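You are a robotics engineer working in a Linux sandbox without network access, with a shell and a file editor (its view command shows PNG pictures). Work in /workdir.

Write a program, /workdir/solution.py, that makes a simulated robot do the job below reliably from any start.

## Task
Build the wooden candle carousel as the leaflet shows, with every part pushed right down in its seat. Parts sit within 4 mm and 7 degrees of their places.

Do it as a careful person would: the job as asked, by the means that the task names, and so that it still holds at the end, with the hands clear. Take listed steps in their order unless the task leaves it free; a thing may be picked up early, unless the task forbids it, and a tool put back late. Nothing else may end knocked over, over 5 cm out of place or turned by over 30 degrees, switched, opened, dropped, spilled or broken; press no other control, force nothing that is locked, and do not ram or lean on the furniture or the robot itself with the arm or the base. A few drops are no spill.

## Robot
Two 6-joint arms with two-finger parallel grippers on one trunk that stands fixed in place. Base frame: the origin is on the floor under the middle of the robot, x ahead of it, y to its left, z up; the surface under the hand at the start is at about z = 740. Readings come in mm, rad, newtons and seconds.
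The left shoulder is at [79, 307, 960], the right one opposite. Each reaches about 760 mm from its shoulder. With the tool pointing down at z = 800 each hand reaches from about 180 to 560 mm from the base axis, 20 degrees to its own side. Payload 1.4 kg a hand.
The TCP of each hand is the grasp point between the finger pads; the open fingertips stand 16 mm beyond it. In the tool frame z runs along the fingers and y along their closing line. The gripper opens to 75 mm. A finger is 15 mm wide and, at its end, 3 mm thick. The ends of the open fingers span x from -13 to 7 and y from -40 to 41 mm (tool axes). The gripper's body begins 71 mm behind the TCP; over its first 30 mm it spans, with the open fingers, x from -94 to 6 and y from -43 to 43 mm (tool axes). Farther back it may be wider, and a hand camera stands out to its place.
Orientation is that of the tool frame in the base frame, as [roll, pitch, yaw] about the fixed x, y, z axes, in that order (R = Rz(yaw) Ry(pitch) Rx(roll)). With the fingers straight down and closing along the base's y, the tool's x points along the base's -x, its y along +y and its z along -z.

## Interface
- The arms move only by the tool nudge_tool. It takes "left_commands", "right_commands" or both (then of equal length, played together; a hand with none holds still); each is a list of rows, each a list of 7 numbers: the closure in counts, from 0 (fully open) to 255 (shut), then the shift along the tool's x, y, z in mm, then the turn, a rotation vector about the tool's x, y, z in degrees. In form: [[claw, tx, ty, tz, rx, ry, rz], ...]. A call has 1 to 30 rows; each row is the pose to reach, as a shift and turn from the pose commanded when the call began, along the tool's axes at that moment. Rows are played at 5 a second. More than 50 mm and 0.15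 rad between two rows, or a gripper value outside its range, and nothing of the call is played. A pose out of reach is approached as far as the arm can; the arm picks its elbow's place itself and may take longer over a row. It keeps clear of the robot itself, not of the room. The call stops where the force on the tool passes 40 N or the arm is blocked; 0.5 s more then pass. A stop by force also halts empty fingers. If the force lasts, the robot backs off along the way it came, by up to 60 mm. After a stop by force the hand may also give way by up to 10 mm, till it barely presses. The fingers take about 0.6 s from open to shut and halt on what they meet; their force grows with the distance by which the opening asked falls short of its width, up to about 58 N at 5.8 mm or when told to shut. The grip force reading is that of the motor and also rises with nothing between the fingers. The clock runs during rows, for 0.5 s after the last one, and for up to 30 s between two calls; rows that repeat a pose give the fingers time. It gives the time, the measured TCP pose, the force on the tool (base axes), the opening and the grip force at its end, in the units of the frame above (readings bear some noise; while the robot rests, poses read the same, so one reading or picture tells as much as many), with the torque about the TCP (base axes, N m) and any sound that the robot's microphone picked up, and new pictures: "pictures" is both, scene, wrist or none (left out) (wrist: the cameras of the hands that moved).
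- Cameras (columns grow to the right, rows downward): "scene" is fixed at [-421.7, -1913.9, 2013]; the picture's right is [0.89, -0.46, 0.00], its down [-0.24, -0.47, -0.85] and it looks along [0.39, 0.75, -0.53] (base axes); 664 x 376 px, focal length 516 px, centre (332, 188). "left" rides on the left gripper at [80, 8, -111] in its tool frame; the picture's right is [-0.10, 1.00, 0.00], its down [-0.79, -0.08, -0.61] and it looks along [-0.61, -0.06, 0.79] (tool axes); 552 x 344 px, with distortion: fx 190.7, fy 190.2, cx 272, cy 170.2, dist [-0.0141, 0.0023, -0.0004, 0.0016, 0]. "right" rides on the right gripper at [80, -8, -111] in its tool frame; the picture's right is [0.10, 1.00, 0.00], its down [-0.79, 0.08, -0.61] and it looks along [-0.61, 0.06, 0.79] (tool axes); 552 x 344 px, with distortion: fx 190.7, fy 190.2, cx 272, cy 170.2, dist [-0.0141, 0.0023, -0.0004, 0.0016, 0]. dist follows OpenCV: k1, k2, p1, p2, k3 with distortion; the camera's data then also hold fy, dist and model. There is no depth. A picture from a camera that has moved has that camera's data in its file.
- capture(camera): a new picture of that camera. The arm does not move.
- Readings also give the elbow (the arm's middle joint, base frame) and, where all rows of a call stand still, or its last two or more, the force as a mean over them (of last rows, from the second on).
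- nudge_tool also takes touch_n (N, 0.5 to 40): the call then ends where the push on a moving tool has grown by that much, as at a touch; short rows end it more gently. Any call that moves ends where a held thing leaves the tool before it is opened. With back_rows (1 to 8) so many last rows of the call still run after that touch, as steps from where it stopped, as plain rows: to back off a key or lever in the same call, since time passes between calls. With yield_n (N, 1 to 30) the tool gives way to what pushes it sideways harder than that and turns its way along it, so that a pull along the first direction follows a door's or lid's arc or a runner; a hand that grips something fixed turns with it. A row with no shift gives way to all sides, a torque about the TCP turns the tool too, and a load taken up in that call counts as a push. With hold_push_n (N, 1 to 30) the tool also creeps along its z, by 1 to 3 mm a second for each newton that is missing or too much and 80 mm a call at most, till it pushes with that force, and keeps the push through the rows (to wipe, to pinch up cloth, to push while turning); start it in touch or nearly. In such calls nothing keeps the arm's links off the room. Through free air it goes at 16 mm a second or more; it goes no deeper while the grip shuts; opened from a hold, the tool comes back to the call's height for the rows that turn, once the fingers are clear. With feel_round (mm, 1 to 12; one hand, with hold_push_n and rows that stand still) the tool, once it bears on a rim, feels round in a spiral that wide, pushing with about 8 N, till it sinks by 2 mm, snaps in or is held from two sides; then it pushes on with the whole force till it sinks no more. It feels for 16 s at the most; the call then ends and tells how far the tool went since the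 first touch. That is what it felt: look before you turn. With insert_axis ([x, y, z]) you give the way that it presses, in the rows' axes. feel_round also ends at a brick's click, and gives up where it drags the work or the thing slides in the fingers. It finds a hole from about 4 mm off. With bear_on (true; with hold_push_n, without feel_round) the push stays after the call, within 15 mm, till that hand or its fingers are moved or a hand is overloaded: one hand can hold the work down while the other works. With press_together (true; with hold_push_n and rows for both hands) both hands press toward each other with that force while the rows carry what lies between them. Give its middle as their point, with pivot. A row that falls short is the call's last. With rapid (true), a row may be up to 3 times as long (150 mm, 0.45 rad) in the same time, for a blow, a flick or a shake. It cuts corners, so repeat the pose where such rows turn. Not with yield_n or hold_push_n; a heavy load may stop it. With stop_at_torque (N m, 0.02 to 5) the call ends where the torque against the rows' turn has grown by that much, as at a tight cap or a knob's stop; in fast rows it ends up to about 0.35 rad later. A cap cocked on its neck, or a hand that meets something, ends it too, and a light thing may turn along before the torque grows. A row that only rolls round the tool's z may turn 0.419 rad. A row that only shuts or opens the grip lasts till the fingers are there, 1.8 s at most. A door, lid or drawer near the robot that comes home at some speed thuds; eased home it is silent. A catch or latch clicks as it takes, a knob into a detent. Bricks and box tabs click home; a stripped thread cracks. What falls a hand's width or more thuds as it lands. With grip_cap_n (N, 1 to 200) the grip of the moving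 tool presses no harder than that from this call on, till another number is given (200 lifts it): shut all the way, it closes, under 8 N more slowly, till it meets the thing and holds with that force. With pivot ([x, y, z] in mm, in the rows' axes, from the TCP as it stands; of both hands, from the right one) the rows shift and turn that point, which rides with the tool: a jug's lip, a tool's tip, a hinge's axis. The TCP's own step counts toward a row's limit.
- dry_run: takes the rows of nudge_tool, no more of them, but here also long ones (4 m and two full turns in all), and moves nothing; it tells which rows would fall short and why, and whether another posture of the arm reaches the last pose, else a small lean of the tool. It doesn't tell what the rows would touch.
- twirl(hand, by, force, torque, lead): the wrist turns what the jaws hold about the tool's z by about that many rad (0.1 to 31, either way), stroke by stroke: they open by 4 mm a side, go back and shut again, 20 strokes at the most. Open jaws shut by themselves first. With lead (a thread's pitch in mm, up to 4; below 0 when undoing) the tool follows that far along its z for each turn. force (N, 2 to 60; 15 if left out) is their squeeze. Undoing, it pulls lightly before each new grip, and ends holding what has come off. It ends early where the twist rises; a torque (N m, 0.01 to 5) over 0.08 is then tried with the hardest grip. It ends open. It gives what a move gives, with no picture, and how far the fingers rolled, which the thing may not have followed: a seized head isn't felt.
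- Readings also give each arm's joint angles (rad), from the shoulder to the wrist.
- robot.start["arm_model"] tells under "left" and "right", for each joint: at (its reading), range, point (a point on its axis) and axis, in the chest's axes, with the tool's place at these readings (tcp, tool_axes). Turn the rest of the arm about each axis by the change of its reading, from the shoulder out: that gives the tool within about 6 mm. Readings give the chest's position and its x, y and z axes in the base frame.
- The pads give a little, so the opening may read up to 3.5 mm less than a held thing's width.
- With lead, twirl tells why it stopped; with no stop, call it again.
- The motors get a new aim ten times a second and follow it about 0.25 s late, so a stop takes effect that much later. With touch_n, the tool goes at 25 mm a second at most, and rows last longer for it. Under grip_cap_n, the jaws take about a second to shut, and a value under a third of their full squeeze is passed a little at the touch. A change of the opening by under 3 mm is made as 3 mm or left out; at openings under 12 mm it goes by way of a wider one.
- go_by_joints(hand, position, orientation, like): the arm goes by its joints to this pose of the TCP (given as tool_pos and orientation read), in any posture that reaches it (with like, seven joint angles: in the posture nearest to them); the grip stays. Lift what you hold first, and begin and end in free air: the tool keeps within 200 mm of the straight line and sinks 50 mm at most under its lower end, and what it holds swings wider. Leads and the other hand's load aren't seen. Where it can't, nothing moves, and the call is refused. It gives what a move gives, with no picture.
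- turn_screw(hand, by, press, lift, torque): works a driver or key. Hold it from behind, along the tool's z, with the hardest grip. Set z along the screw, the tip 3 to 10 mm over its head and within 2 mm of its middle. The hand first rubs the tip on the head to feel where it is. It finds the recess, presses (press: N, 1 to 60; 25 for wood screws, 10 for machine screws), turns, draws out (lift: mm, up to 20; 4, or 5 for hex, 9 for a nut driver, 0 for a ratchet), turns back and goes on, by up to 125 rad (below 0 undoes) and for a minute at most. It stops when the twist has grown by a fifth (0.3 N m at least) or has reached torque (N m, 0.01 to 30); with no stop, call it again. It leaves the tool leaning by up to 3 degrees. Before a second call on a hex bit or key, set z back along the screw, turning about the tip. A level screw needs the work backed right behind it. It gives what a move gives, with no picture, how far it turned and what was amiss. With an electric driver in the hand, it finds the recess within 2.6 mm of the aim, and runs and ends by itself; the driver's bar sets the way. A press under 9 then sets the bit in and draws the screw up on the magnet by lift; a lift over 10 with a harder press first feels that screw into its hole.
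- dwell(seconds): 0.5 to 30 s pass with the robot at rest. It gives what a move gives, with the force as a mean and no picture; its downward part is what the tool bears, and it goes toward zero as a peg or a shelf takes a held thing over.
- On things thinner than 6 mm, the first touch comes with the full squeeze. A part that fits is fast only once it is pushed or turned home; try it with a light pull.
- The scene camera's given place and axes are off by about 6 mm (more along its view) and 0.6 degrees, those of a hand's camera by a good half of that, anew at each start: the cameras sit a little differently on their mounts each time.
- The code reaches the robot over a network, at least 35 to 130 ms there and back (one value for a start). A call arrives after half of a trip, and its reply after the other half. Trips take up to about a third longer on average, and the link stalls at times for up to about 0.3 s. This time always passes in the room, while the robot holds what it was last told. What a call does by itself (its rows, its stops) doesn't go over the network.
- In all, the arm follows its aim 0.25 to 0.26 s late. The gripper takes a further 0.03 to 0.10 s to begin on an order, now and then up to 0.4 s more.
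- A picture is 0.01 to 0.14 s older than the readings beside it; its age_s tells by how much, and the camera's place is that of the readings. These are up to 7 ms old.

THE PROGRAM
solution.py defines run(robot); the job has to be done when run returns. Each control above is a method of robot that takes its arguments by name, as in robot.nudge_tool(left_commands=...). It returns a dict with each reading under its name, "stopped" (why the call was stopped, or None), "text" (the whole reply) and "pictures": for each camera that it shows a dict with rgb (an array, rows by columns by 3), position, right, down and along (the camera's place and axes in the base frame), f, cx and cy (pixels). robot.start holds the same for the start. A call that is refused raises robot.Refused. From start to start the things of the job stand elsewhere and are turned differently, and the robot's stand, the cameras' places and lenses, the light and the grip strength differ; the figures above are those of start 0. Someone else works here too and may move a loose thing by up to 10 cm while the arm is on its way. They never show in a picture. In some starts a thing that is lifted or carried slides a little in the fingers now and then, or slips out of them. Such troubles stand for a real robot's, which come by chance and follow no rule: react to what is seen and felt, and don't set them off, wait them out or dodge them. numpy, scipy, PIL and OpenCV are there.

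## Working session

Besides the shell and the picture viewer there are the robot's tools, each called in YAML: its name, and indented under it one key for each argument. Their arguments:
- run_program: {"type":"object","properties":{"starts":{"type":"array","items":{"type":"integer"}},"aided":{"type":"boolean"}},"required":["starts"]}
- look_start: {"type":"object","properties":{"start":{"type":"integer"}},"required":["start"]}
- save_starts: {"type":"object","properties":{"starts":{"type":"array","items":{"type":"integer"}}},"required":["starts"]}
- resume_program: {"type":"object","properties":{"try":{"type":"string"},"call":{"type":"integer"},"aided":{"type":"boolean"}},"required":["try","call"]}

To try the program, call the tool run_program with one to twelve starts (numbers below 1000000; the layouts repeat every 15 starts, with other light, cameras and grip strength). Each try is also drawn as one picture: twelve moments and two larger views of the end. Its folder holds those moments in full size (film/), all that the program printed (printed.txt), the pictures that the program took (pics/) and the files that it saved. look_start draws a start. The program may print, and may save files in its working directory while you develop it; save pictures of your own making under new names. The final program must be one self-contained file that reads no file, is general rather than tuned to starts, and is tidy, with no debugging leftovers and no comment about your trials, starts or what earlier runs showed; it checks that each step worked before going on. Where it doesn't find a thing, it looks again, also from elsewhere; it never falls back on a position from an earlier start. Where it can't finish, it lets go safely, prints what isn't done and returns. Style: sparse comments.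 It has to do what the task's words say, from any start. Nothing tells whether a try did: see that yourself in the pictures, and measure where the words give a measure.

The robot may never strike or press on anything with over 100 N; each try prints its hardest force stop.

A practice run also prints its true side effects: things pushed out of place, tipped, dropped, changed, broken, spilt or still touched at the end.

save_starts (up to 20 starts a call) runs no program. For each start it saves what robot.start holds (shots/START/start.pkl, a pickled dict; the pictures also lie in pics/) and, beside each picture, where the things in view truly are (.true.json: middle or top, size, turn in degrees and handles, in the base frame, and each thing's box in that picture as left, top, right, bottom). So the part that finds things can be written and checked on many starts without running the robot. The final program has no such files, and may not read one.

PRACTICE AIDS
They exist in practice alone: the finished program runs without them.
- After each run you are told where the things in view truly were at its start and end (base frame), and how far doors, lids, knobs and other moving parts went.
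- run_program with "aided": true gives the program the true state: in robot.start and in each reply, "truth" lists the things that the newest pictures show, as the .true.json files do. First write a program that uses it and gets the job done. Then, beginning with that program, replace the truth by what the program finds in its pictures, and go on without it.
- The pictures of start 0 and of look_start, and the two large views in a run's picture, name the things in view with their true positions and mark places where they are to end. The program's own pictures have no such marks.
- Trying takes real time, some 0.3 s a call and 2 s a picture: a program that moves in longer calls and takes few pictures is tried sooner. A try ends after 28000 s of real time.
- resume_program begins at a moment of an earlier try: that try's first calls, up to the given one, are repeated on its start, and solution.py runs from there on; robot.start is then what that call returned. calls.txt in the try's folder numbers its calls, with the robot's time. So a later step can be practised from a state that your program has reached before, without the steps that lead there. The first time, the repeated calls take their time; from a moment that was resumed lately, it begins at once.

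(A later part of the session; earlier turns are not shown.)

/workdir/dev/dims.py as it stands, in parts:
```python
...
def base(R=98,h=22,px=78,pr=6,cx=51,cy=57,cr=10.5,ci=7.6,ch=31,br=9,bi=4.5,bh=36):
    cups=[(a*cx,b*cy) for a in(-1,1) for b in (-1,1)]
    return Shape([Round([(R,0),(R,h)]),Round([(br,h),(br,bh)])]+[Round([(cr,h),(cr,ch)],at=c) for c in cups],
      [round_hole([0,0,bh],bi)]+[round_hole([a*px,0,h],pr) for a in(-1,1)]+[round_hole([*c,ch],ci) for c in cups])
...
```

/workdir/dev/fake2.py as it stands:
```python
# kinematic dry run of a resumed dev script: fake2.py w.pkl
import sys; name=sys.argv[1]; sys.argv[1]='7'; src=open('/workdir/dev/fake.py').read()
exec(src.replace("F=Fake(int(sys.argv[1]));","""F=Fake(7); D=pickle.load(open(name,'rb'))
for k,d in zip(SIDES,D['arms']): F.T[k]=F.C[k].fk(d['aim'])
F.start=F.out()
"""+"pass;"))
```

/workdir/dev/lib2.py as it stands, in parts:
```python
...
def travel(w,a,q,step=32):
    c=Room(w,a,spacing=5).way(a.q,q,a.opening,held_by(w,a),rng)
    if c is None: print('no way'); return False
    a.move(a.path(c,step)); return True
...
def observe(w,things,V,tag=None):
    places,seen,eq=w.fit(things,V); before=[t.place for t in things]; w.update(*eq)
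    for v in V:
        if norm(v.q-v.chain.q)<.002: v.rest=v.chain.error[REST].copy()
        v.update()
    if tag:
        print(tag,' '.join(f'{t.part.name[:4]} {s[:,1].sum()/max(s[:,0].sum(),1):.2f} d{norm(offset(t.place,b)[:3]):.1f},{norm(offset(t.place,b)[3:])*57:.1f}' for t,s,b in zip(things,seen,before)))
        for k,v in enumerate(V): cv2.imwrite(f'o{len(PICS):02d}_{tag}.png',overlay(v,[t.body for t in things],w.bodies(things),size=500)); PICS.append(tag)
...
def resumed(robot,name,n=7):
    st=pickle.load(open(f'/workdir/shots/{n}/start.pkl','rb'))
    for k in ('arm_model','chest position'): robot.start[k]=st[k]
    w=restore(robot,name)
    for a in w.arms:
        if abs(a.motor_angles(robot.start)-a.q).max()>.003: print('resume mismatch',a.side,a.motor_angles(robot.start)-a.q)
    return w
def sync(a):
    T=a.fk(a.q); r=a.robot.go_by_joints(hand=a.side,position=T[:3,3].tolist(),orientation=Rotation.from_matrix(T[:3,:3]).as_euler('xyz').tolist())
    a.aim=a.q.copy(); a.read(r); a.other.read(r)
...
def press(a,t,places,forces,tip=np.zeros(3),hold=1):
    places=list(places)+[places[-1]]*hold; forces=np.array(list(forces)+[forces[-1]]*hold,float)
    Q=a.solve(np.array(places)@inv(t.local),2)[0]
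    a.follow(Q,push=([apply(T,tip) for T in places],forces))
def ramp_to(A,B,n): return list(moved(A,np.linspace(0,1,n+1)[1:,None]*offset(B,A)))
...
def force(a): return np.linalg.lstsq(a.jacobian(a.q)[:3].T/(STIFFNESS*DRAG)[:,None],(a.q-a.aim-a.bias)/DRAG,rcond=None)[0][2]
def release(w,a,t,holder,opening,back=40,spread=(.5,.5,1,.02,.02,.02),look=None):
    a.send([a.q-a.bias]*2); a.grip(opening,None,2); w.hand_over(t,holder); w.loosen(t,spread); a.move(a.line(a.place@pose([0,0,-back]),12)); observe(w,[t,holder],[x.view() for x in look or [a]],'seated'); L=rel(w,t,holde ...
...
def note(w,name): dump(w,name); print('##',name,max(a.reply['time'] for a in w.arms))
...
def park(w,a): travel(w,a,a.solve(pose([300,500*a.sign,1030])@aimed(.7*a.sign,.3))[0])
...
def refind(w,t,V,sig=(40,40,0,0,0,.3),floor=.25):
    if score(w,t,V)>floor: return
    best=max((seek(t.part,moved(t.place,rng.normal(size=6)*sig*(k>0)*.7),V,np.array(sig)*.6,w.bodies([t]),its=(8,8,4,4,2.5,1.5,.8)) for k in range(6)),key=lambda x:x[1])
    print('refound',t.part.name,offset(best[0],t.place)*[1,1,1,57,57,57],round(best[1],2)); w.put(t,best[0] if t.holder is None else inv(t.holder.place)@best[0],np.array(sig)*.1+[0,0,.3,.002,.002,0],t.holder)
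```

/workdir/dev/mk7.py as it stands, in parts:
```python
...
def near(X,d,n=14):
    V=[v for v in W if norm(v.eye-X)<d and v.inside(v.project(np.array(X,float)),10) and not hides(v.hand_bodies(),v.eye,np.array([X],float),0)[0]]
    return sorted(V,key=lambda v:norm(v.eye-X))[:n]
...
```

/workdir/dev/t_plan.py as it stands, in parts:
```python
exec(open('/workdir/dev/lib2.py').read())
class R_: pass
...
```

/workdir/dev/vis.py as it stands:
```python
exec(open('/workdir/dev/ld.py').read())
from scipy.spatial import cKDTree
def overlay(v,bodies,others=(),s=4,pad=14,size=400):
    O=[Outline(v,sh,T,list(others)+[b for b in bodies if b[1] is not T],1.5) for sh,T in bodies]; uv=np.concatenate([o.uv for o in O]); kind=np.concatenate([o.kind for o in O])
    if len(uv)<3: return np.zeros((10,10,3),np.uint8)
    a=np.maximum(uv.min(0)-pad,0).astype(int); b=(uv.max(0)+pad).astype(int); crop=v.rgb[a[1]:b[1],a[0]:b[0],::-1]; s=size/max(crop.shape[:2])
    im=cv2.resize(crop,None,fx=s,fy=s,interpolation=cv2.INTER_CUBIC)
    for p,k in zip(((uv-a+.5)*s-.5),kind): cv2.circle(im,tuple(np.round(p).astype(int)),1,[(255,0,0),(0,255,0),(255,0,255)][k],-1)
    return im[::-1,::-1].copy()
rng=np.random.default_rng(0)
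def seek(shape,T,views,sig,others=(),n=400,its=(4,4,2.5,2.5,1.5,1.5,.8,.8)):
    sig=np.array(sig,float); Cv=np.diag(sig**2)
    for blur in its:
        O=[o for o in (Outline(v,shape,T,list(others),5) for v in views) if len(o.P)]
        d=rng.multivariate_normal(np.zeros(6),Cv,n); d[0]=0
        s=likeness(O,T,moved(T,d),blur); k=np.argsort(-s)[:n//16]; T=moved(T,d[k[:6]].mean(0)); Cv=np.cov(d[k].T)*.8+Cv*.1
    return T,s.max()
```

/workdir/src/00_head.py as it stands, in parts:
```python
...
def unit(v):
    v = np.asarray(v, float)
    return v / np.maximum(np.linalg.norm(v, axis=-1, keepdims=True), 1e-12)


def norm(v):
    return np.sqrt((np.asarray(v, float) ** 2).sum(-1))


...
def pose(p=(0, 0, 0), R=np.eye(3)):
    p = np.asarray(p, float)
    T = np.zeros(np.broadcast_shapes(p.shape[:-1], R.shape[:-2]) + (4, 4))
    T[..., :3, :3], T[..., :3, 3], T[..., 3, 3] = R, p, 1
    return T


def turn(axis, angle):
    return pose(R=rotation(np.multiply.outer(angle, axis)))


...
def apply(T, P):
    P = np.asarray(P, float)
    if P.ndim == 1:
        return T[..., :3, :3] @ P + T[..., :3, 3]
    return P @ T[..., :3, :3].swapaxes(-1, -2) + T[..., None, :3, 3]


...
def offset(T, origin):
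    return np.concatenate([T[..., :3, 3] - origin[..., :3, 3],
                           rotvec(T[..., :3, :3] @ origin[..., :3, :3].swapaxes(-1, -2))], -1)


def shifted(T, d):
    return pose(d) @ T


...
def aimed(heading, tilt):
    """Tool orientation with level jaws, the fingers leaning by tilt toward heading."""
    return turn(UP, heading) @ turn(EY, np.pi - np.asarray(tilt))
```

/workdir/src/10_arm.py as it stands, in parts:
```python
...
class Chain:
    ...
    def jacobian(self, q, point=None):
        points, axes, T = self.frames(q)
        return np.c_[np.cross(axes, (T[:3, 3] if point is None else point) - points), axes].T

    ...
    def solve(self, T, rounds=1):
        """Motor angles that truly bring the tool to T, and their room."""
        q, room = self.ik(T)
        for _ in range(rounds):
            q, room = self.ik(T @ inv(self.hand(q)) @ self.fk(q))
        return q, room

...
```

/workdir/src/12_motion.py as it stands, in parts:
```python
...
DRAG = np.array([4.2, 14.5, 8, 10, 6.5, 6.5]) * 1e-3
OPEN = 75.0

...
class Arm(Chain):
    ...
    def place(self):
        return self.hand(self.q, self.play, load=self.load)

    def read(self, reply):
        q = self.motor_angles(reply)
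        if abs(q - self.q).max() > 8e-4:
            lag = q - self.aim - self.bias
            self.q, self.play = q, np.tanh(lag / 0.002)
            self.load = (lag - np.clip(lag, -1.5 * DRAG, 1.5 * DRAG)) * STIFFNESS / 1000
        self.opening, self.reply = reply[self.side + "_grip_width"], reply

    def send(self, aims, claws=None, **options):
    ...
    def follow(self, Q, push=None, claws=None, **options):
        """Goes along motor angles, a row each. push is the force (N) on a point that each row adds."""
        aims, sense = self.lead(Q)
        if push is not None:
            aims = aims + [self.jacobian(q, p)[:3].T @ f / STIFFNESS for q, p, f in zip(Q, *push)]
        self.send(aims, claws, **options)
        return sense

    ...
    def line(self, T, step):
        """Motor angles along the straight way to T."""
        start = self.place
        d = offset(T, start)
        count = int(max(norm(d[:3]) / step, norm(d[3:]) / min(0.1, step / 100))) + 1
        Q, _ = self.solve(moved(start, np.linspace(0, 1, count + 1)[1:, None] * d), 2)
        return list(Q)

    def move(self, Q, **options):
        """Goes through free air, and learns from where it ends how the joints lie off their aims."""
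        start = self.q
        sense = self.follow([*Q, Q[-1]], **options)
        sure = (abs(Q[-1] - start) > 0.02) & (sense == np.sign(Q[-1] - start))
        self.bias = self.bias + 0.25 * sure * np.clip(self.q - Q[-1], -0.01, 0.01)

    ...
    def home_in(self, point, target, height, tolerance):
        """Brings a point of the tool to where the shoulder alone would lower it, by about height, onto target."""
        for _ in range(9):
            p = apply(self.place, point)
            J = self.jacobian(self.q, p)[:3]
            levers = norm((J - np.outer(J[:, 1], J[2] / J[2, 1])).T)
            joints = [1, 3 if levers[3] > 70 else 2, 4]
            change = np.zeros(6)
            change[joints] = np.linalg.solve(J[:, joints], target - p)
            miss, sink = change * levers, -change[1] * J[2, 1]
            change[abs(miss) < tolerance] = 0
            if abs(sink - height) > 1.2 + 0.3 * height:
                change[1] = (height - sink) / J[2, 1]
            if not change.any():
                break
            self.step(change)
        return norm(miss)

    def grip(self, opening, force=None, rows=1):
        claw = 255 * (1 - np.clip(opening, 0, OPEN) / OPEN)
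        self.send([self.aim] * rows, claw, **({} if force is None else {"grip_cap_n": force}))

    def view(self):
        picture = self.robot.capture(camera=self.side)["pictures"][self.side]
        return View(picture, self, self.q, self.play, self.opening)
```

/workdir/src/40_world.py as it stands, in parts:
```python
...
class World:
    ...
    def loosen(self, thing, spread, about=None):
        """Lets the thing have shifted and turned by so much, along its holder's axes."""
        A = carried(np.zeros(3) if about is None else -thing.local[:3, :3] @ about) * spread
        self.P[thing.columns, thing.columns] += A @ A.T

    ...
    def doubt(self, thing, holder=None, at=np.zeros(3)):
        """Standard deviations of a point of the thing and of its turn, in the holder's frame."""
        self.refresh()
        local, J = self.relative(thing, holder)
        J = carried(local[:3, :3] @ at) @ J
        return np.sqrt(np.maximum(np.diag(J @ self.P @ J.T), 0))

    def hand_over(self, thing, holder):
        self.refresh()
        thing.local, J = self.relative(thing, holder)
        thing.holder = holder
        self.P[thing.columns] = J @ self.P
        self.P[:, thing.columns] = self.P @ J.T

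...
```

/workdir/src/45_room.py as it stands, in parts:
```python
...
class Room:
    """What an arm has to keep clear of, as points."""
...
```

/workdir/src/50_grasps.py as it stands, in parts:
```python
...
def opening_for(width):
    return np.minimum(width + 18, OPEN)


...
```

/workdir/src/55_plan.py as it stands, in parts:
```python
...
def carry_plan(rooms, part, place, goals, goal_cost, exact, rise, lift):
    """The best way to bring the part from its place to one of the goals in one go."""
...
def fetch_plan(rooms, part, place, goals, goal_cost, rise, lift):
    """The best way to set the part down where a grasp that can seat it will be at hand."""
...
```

```bash
cd /workdir && export OMP_NUM_THREADS=1 OPENBLAS_NUM_THREADS=1 && python3 - <<'EOF'
s=open('src/12_motion.py').read()
a=s.index("            levers = norm("); b=s.index("            change = np.zeros(6)")
s=s[:a]+'''            level = (J - np.outer(J[:, 1], J[2] / J[2, 1]))[:2].T
            levers = norm(level)
            pairs = [list(pair) for pair in itertools.combinations((0, 2, 3, 4), 2)]
            joints = [1] + min(pairs, key=lambda k: (STEP_SPREAD[k] * levers[k] + 40 / levers[k]).sum()
                               / abs(np.linalg.det(unit(level[k]))))
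'''+s[b:]
s=s.replace("OPEN = 75.0","STEP_SPREAD = np.array([1.5, 3.5, 3.5, 3.3, 2.3, 3]) * 1e-3\nOPEN = 75.0")
open('src/12_motion.py','w').write(s)
EOF
cat >> dev/lib2.py <<'EOF'
def show(p,t):
    if not p.arm: return 'none'
    ti=lambda T:f'{np.arccos(-T[2,2])/DEG:.0f}'
    return f'{p.arm.side} c{p.cost:.1f} w{p.width:.0f} at {p.grasp[:3,3].round()} tilt {ti(t.place@p.grasp)}->{ti(p.goal@p.grasp)} to {p.goal[:3,3].round()}'
def rooms_for(w,t): return [Room(w,a,but=[t],alone=True) for a in w.arms]
def clear_other(w,a):
    o=a.other
    if norm(o.place[:3,3]-[300,500*o.sign,1030])>30: park(w,o)
def take(w,p,t,force=30,rise=30):
    a,g=p.arm,p.grasp; clear_other(w,a); a.grip(opening_for(p.width)); assert travel(w,a,a.solve(t.place@g@BACK,2)[0]); w.loosen(t,[1,1,.2,.003,.003,.02]); V=[a.view()]; refind(w,t,V); observe(w,[t],V,'pre')
    a.move(a.line(t.place@g@pose([0,0,-6]),12)); a.home_in(np.zeros(3),(t.place@g@pose([0,0,-6]))[:3,3],0,.6); a.move(a.line(t.place@g,3)); a.home_in(np.zeros(3),(t.place@g)[:3,3],0,.6)
    print(' at grasp',offset(inv(t.place)@a.place,g)*[1,1,1,57,57,57]); a.grip(0,force,6); print(' width',a.opening,'of',round(p.width,1))
    w.hand_over(t,a); mid=apply(t.local,g[:3,3]); t.local=shifted(t.local,[0,-mid[1],0]); w.loosen(t,[1,.3,1,.04,.04,.04],g[:3,3])
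    a.move(a.line(shifted(a.place,UP*rise),10)); observe(w,[t],[a.view()],'held'); print(' in hand',offset(inv(t.local),g)*[1,1,1,57,57,57])
def setdown(w,p,t):
    a=p.arm; T=p.goal@inv(t.local); assert travel(w,a,a.solve(shifted(T,UP*25),2)[0]); a.move(a.line(shifted(T,UP*5),8)); a.move(a.line(shifted(T,UP*.5),2)); print(' down',offset(t.place,p.goal)*[1,1,1,57,57,57])
    a.grip(opening_for(p.width),None,3); w.hand_over(t,None); flat=p.lying; w.put(t,flat,[3,3,.3,.02,.02,.1]); a.move(a.line(a.place@BACK,10)); V=[a.view()]; refind(w,t,V,(10,10,.3,.02,.02,.2)); observe(w,[t],V,'laid'); print(' lies',offset(t.place,flat)*[1,1,1,57,57,57])
def ready(w,t,goals,cost=None,rise=30,lift=30,worst=8):
    cost=np.zeros(len(goals)) if cost is None else cost
    for _ in range(3):
        R=rooms_for(w,t); p=carry_plan(R,t.part,t.place,goals,cost,True,rise,lift); print('direct',show(p,t))
        if p.cost<worst: return p
        f=fetch_plan(R,t.part,t.place,goals,cost,rise,lift); print('fetch',show(f,t)); assert f.arm
        take(w,f,t,20); setdown(w,f,t)
def lower(a,t,tip,z,n=3):
    p=apply(t.place,tip); dq=(z-p[2])/a.jacobian(a.q,p)[2,1]; e=np.eye(6)[1]; a.send([a.q-a.bias+e*(dq*k+np.sign(dq)*DRAG[1]) for k in [*np.linspace(0,1,n+1)[1:],1]])
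def drag(w,a,t,point,shift,F=4):
    c=apply(t.place,point); h=np.arctan2(*(c-a.points[0])[1::-1]); corner=np.array([5.5,0,16]); T=pose(c)@aimed(h,44*DEG)@pose(-corner)
    a.grip(0,20,4); assert travel(w,a,a.solve(shifted(T,UP*25),2)[0]); w.loosen(t,[1,1,0,0,0,.01]); V=[a.view()]; refind(w,t,V); observe(w,[t],V,'predrag'); c=apply(t.place,point); T=pose(c)@aimed(h,44*DEG)@pose(-corner)
    a.move(a.line(shifted(T,UP*5),8)); a.home_in(corner,c,4,.8); n=int(norm(shift)/8)+1; Ts=[shifted(T,UP*2),T,T]+[shifted(T,np.array(shift)*k/n) for k in range(1,n+1)]; Ts+=Ts[-1:]; Q=a.solve(np.array(Ts),2)[0]
    a.follow(Q,push=([apply(x,corner) for x in Ts],[0*UP,0*UP,-UP*F]+[-UP*F+unit(shift)*F*.4]*(n+1))); print(' tip',apply(a.place,corner)-c,force(a)); got=(apply(a.place,corner)-c)*[1,1,0]
    a.send([a.q-a.bias]); a.move(a.line(shifted(a.place,UP*30),10)); b=t.place; w.put(t,shifted(b,got),[8,8,.3,.002,.002,.15]); V=[a.view()]; refind(w,t,V,(25,25,0,0,0,.3)); observe(w,[t],V,'dragged'); print(' moved',offset(t.place,b)*[1,1,1,57,57,57])
def bar_in(w,p,t,base,sp,pillars):
    a=p.arm; seat=inv(base.place)@p.goal; near=np.array([78*np.sign(p.grasp[0,3]),0,0.]); O=np.zeros(3); ws=[t,sp,*pillars]
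    assert travel(w,a,a.solve(shifted(p.goal,UP*68)@inv(t.local),2)[0])
    for x in ws[1:]: w.loosen(x,[0,0,0,.006,.006,0])
    observe(w,ws,[a.view()],'hover'); top=lambda: apply(sp.place,[0,0,189]); peg=lambda s: min((apply(x.place,[0,0,151]) for x in pillars),key=lambda P:norm(P-apply(t.place,s*near)))
    def level(c,pitch=0):
        d=unit((peg(1)-peg(-1))*[1,1,0])*np.sign(near[0]); return pose(c,np.array([d,np.cross(UP,d),UP]).T)@turn(EY,pitch*np.sign(near[0]))
    for _ in range(3):
        a.move(a.line(level(top()+UP*5)@inv(t.local),8)); observe(w,ws,[a.view()],'over'); m=a.home_in(apply(t.local,O),top(),4,.4); print(' over spindle',round(m,1),apply(t.place,O)-top(),w.doubt(t,sp)[:3])
        lower(a,t,O,top()[2]-7,4); print(' on spindle',apply(t.place,O)-top(),force(a))
        if (apply(t.place,O)-top())[2]<-4.5: break
    for _ in range(3):
        a.move(a.line(level((peg(1)+peg(-1))/2+UP*8,.04)@inv(t.local),5)); w.loosen(t,[.3,.05,.3,0,.01,0],p.grasp[:3,3]); w.loosen(sp,[0,0,0,.01,.01,0]); observe(w,ws,[a.view()],'pegs'); m=a.home_in(apply(t.local,near),peg(1),4,.4)
        say=lambda s: print(' ',s,apply(t.place,near)-peg(1),apply(t.place,-near)-peg(-1),round(force(a),1))
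        say('over pegs'); lower(a,t,near,peg(1)[2]-4.5,4); say('near peg')
        if (apply(t.place,near)-peg(1))[2]<-2.5: break
    C=t.place; D=level((peg(1)+peg(-1))/2-UP*5); press(a,t,ramp_to(C,D,5),[-UP*1]*5); say('level')
    E=shifted(D,-UP*11.6); press(a,t,ramp_to(D,E,4)+[E]*2,[-UP*3]*4+[-UP*7]*2); say('down'); a.send([a.q-a.bias]*2); say('eased')
    release(w,a,t,base,opening_for(p.width),35)
EOF
cat > solution.py <<'EOF'
exec(open('/workdir/dev/lib2.py').read())
def run(robot):
    w=resumed(robot,'/workdir/runs/021_start7/w2.pkl'); L,R=w.arms; base=w.all(BASE)[0]; sp=w.all(SPINDLE)[0]; t=w.all(CROSSBAR)[0]; P=w.all(PILLAR)
    R.aim=R.q.copy(); sync(R)
    for x in P: w.put(x,min(PILLAR_HOLES,key=lambda h:norm((h-x.local)[:2,3]))@pose([0,0,-14]),[.3,.3,.3,.005,.005,0],base)
    drag(w,R,t,[16,0,14],[-62,0,0]); note(w,'w0.pkl')
    p=ready(w,t,base.place@pose([0,0,140.4])@turn(UP,np.array([0,np.pi])),lift=60); note(w,'w1.pkl')
    take(w,p,t,45); bar_in(w,p,t,base,sp,P); note(w,'w2.pkl')
EOF
time python3 dev/fake2.py /workdir/runs/021_start7/w2.pkl 2>&1 | tail -12
```

```text
 on spindle [ -2.    0.3 -10.1] 0.5961439263626581
pegs cros 0.07 d0.0,0.1 spin 0.03 d0.0,0.1 pill 0.00 d0.0,0.0 pill 0.00 d0.0,0.0
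  over pegs [ 5.1 -0.7 12.8] [ 0.  -0.8 14.5] 1.2
  near peg [ 2.9 -1.5 -7.3] [-2.5 -1.5 -4.5] 1.2
  level [ 2.2 -1.9  0.1] [ 1.7 -1.9 -1.3] 1.2
  down [ -7.3  -8.1 -42.4] [ -8.4  -8.  -36. ] 1.2
  eased [ -6.   -8.2 -39.2] [ -7.5  -8.2 -33.3] 1.2
seated cros 0.12 d0.4,1.2 base 0.07 d0.1,0.0
SEATED [  8.3  -6.3 123.6] lean [-1.8  1.9]
yaw -179.5876073026777
## w2.pkl 101.39999999999999
ok, time 102.39999999999999
real	0m6.582s
user	0m5.208s
sys	0m0.316s
```

```bash
cd /workdir && ls && ls src dev runs && wc -l src/*.py dev/*.py
```

```text
dev
pics
runs
shots
solution.py
src
start0
v
dev:
__pycache__
an1.py
an2.py
an3.py
an4.py
an5.py
an6.py
an7.py
an8.py
cam.py
closeups.py
dims.py
fake.py
fake2.py
hand1.py
kin.py
ld.py
lib0.py
lib1.py
lib2.py
maps.py
mk7.py
mont.py
plot.py
r0.py
r1.py
rect.py
sfm.py
sh.py
t_cal.py
t_holds.py
t_plan.py
t_plan2.py
top.py
truths.py
vis.py
x_trees.py

runs:
002_start1
003_start7
004_start12
004_start7
005_start12
006_start12
007_start12
008_start7
009_start7
010_start7
011_start7
012_start7
013_start7
014_start7
015_start7
016_start22
016_start37
016_start52
016_start7
017_start7
018_start7
019_start7
020_start7
021_start7
022_start7
023_start7
024_start7
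025_start7
026_start7

src:
00_head.py
05_shape.py
10_arm.py
12_motion.py
15_parts.py
20_view.py
30_calib.py
35_fit.py
40_world.py
45_room.py
50_grasps.py
55_plan.py
    92 src/00_head.py
   180 src/05_shape.py
   125 src/10_arm.py
   122 src/12_motion.py
    53 src/15_parts.py
   114 src/20_view.py
   101 src/30_calib.py
   100 src/35_fit.py
   146 src/40_world.py
   144 src/45_room.py
   141 src/50_grasps.py
   107 src/55_plan.py
    13 dev/an1.py
    31 dev/an2.py
    51 dev/an3.py
    63 dev/an4.py
    59 dev/an5.py
    79 dev/an6.py
    13 dev/an7.py
    12 dev/an8.py
    21 dev/cam.py
    56 dev/closeups.py
    70 dev/dims.py
    29 dev/fake.py
     6 dev/fake2.py
    15 dev/hand1.py
    41 dev/kin.py
    15 dev/ld.py
    28 dev/lib0.py
    46 dev/lib1.py
   182 dev/lib2.py
    19 dev/maps.py
    26 dev/mk7.py
    12 dev/mont.py
    13 dev/plot.py
     8 dev/r0.py
    21 dev/r1.py
    21 dev/rect.py
   118 dev/sfm.py
    10 dev/sh.py
    11 dev/t_cal.py
    11 dev/t_holds.py
    15 dev/t_plan.py
    13 dev/t_plan2.py
    15 dev/top.py
    12 dev/truths.py
    17 dev/vis.py
    15 dev/x_trees.py
  2612 total
```

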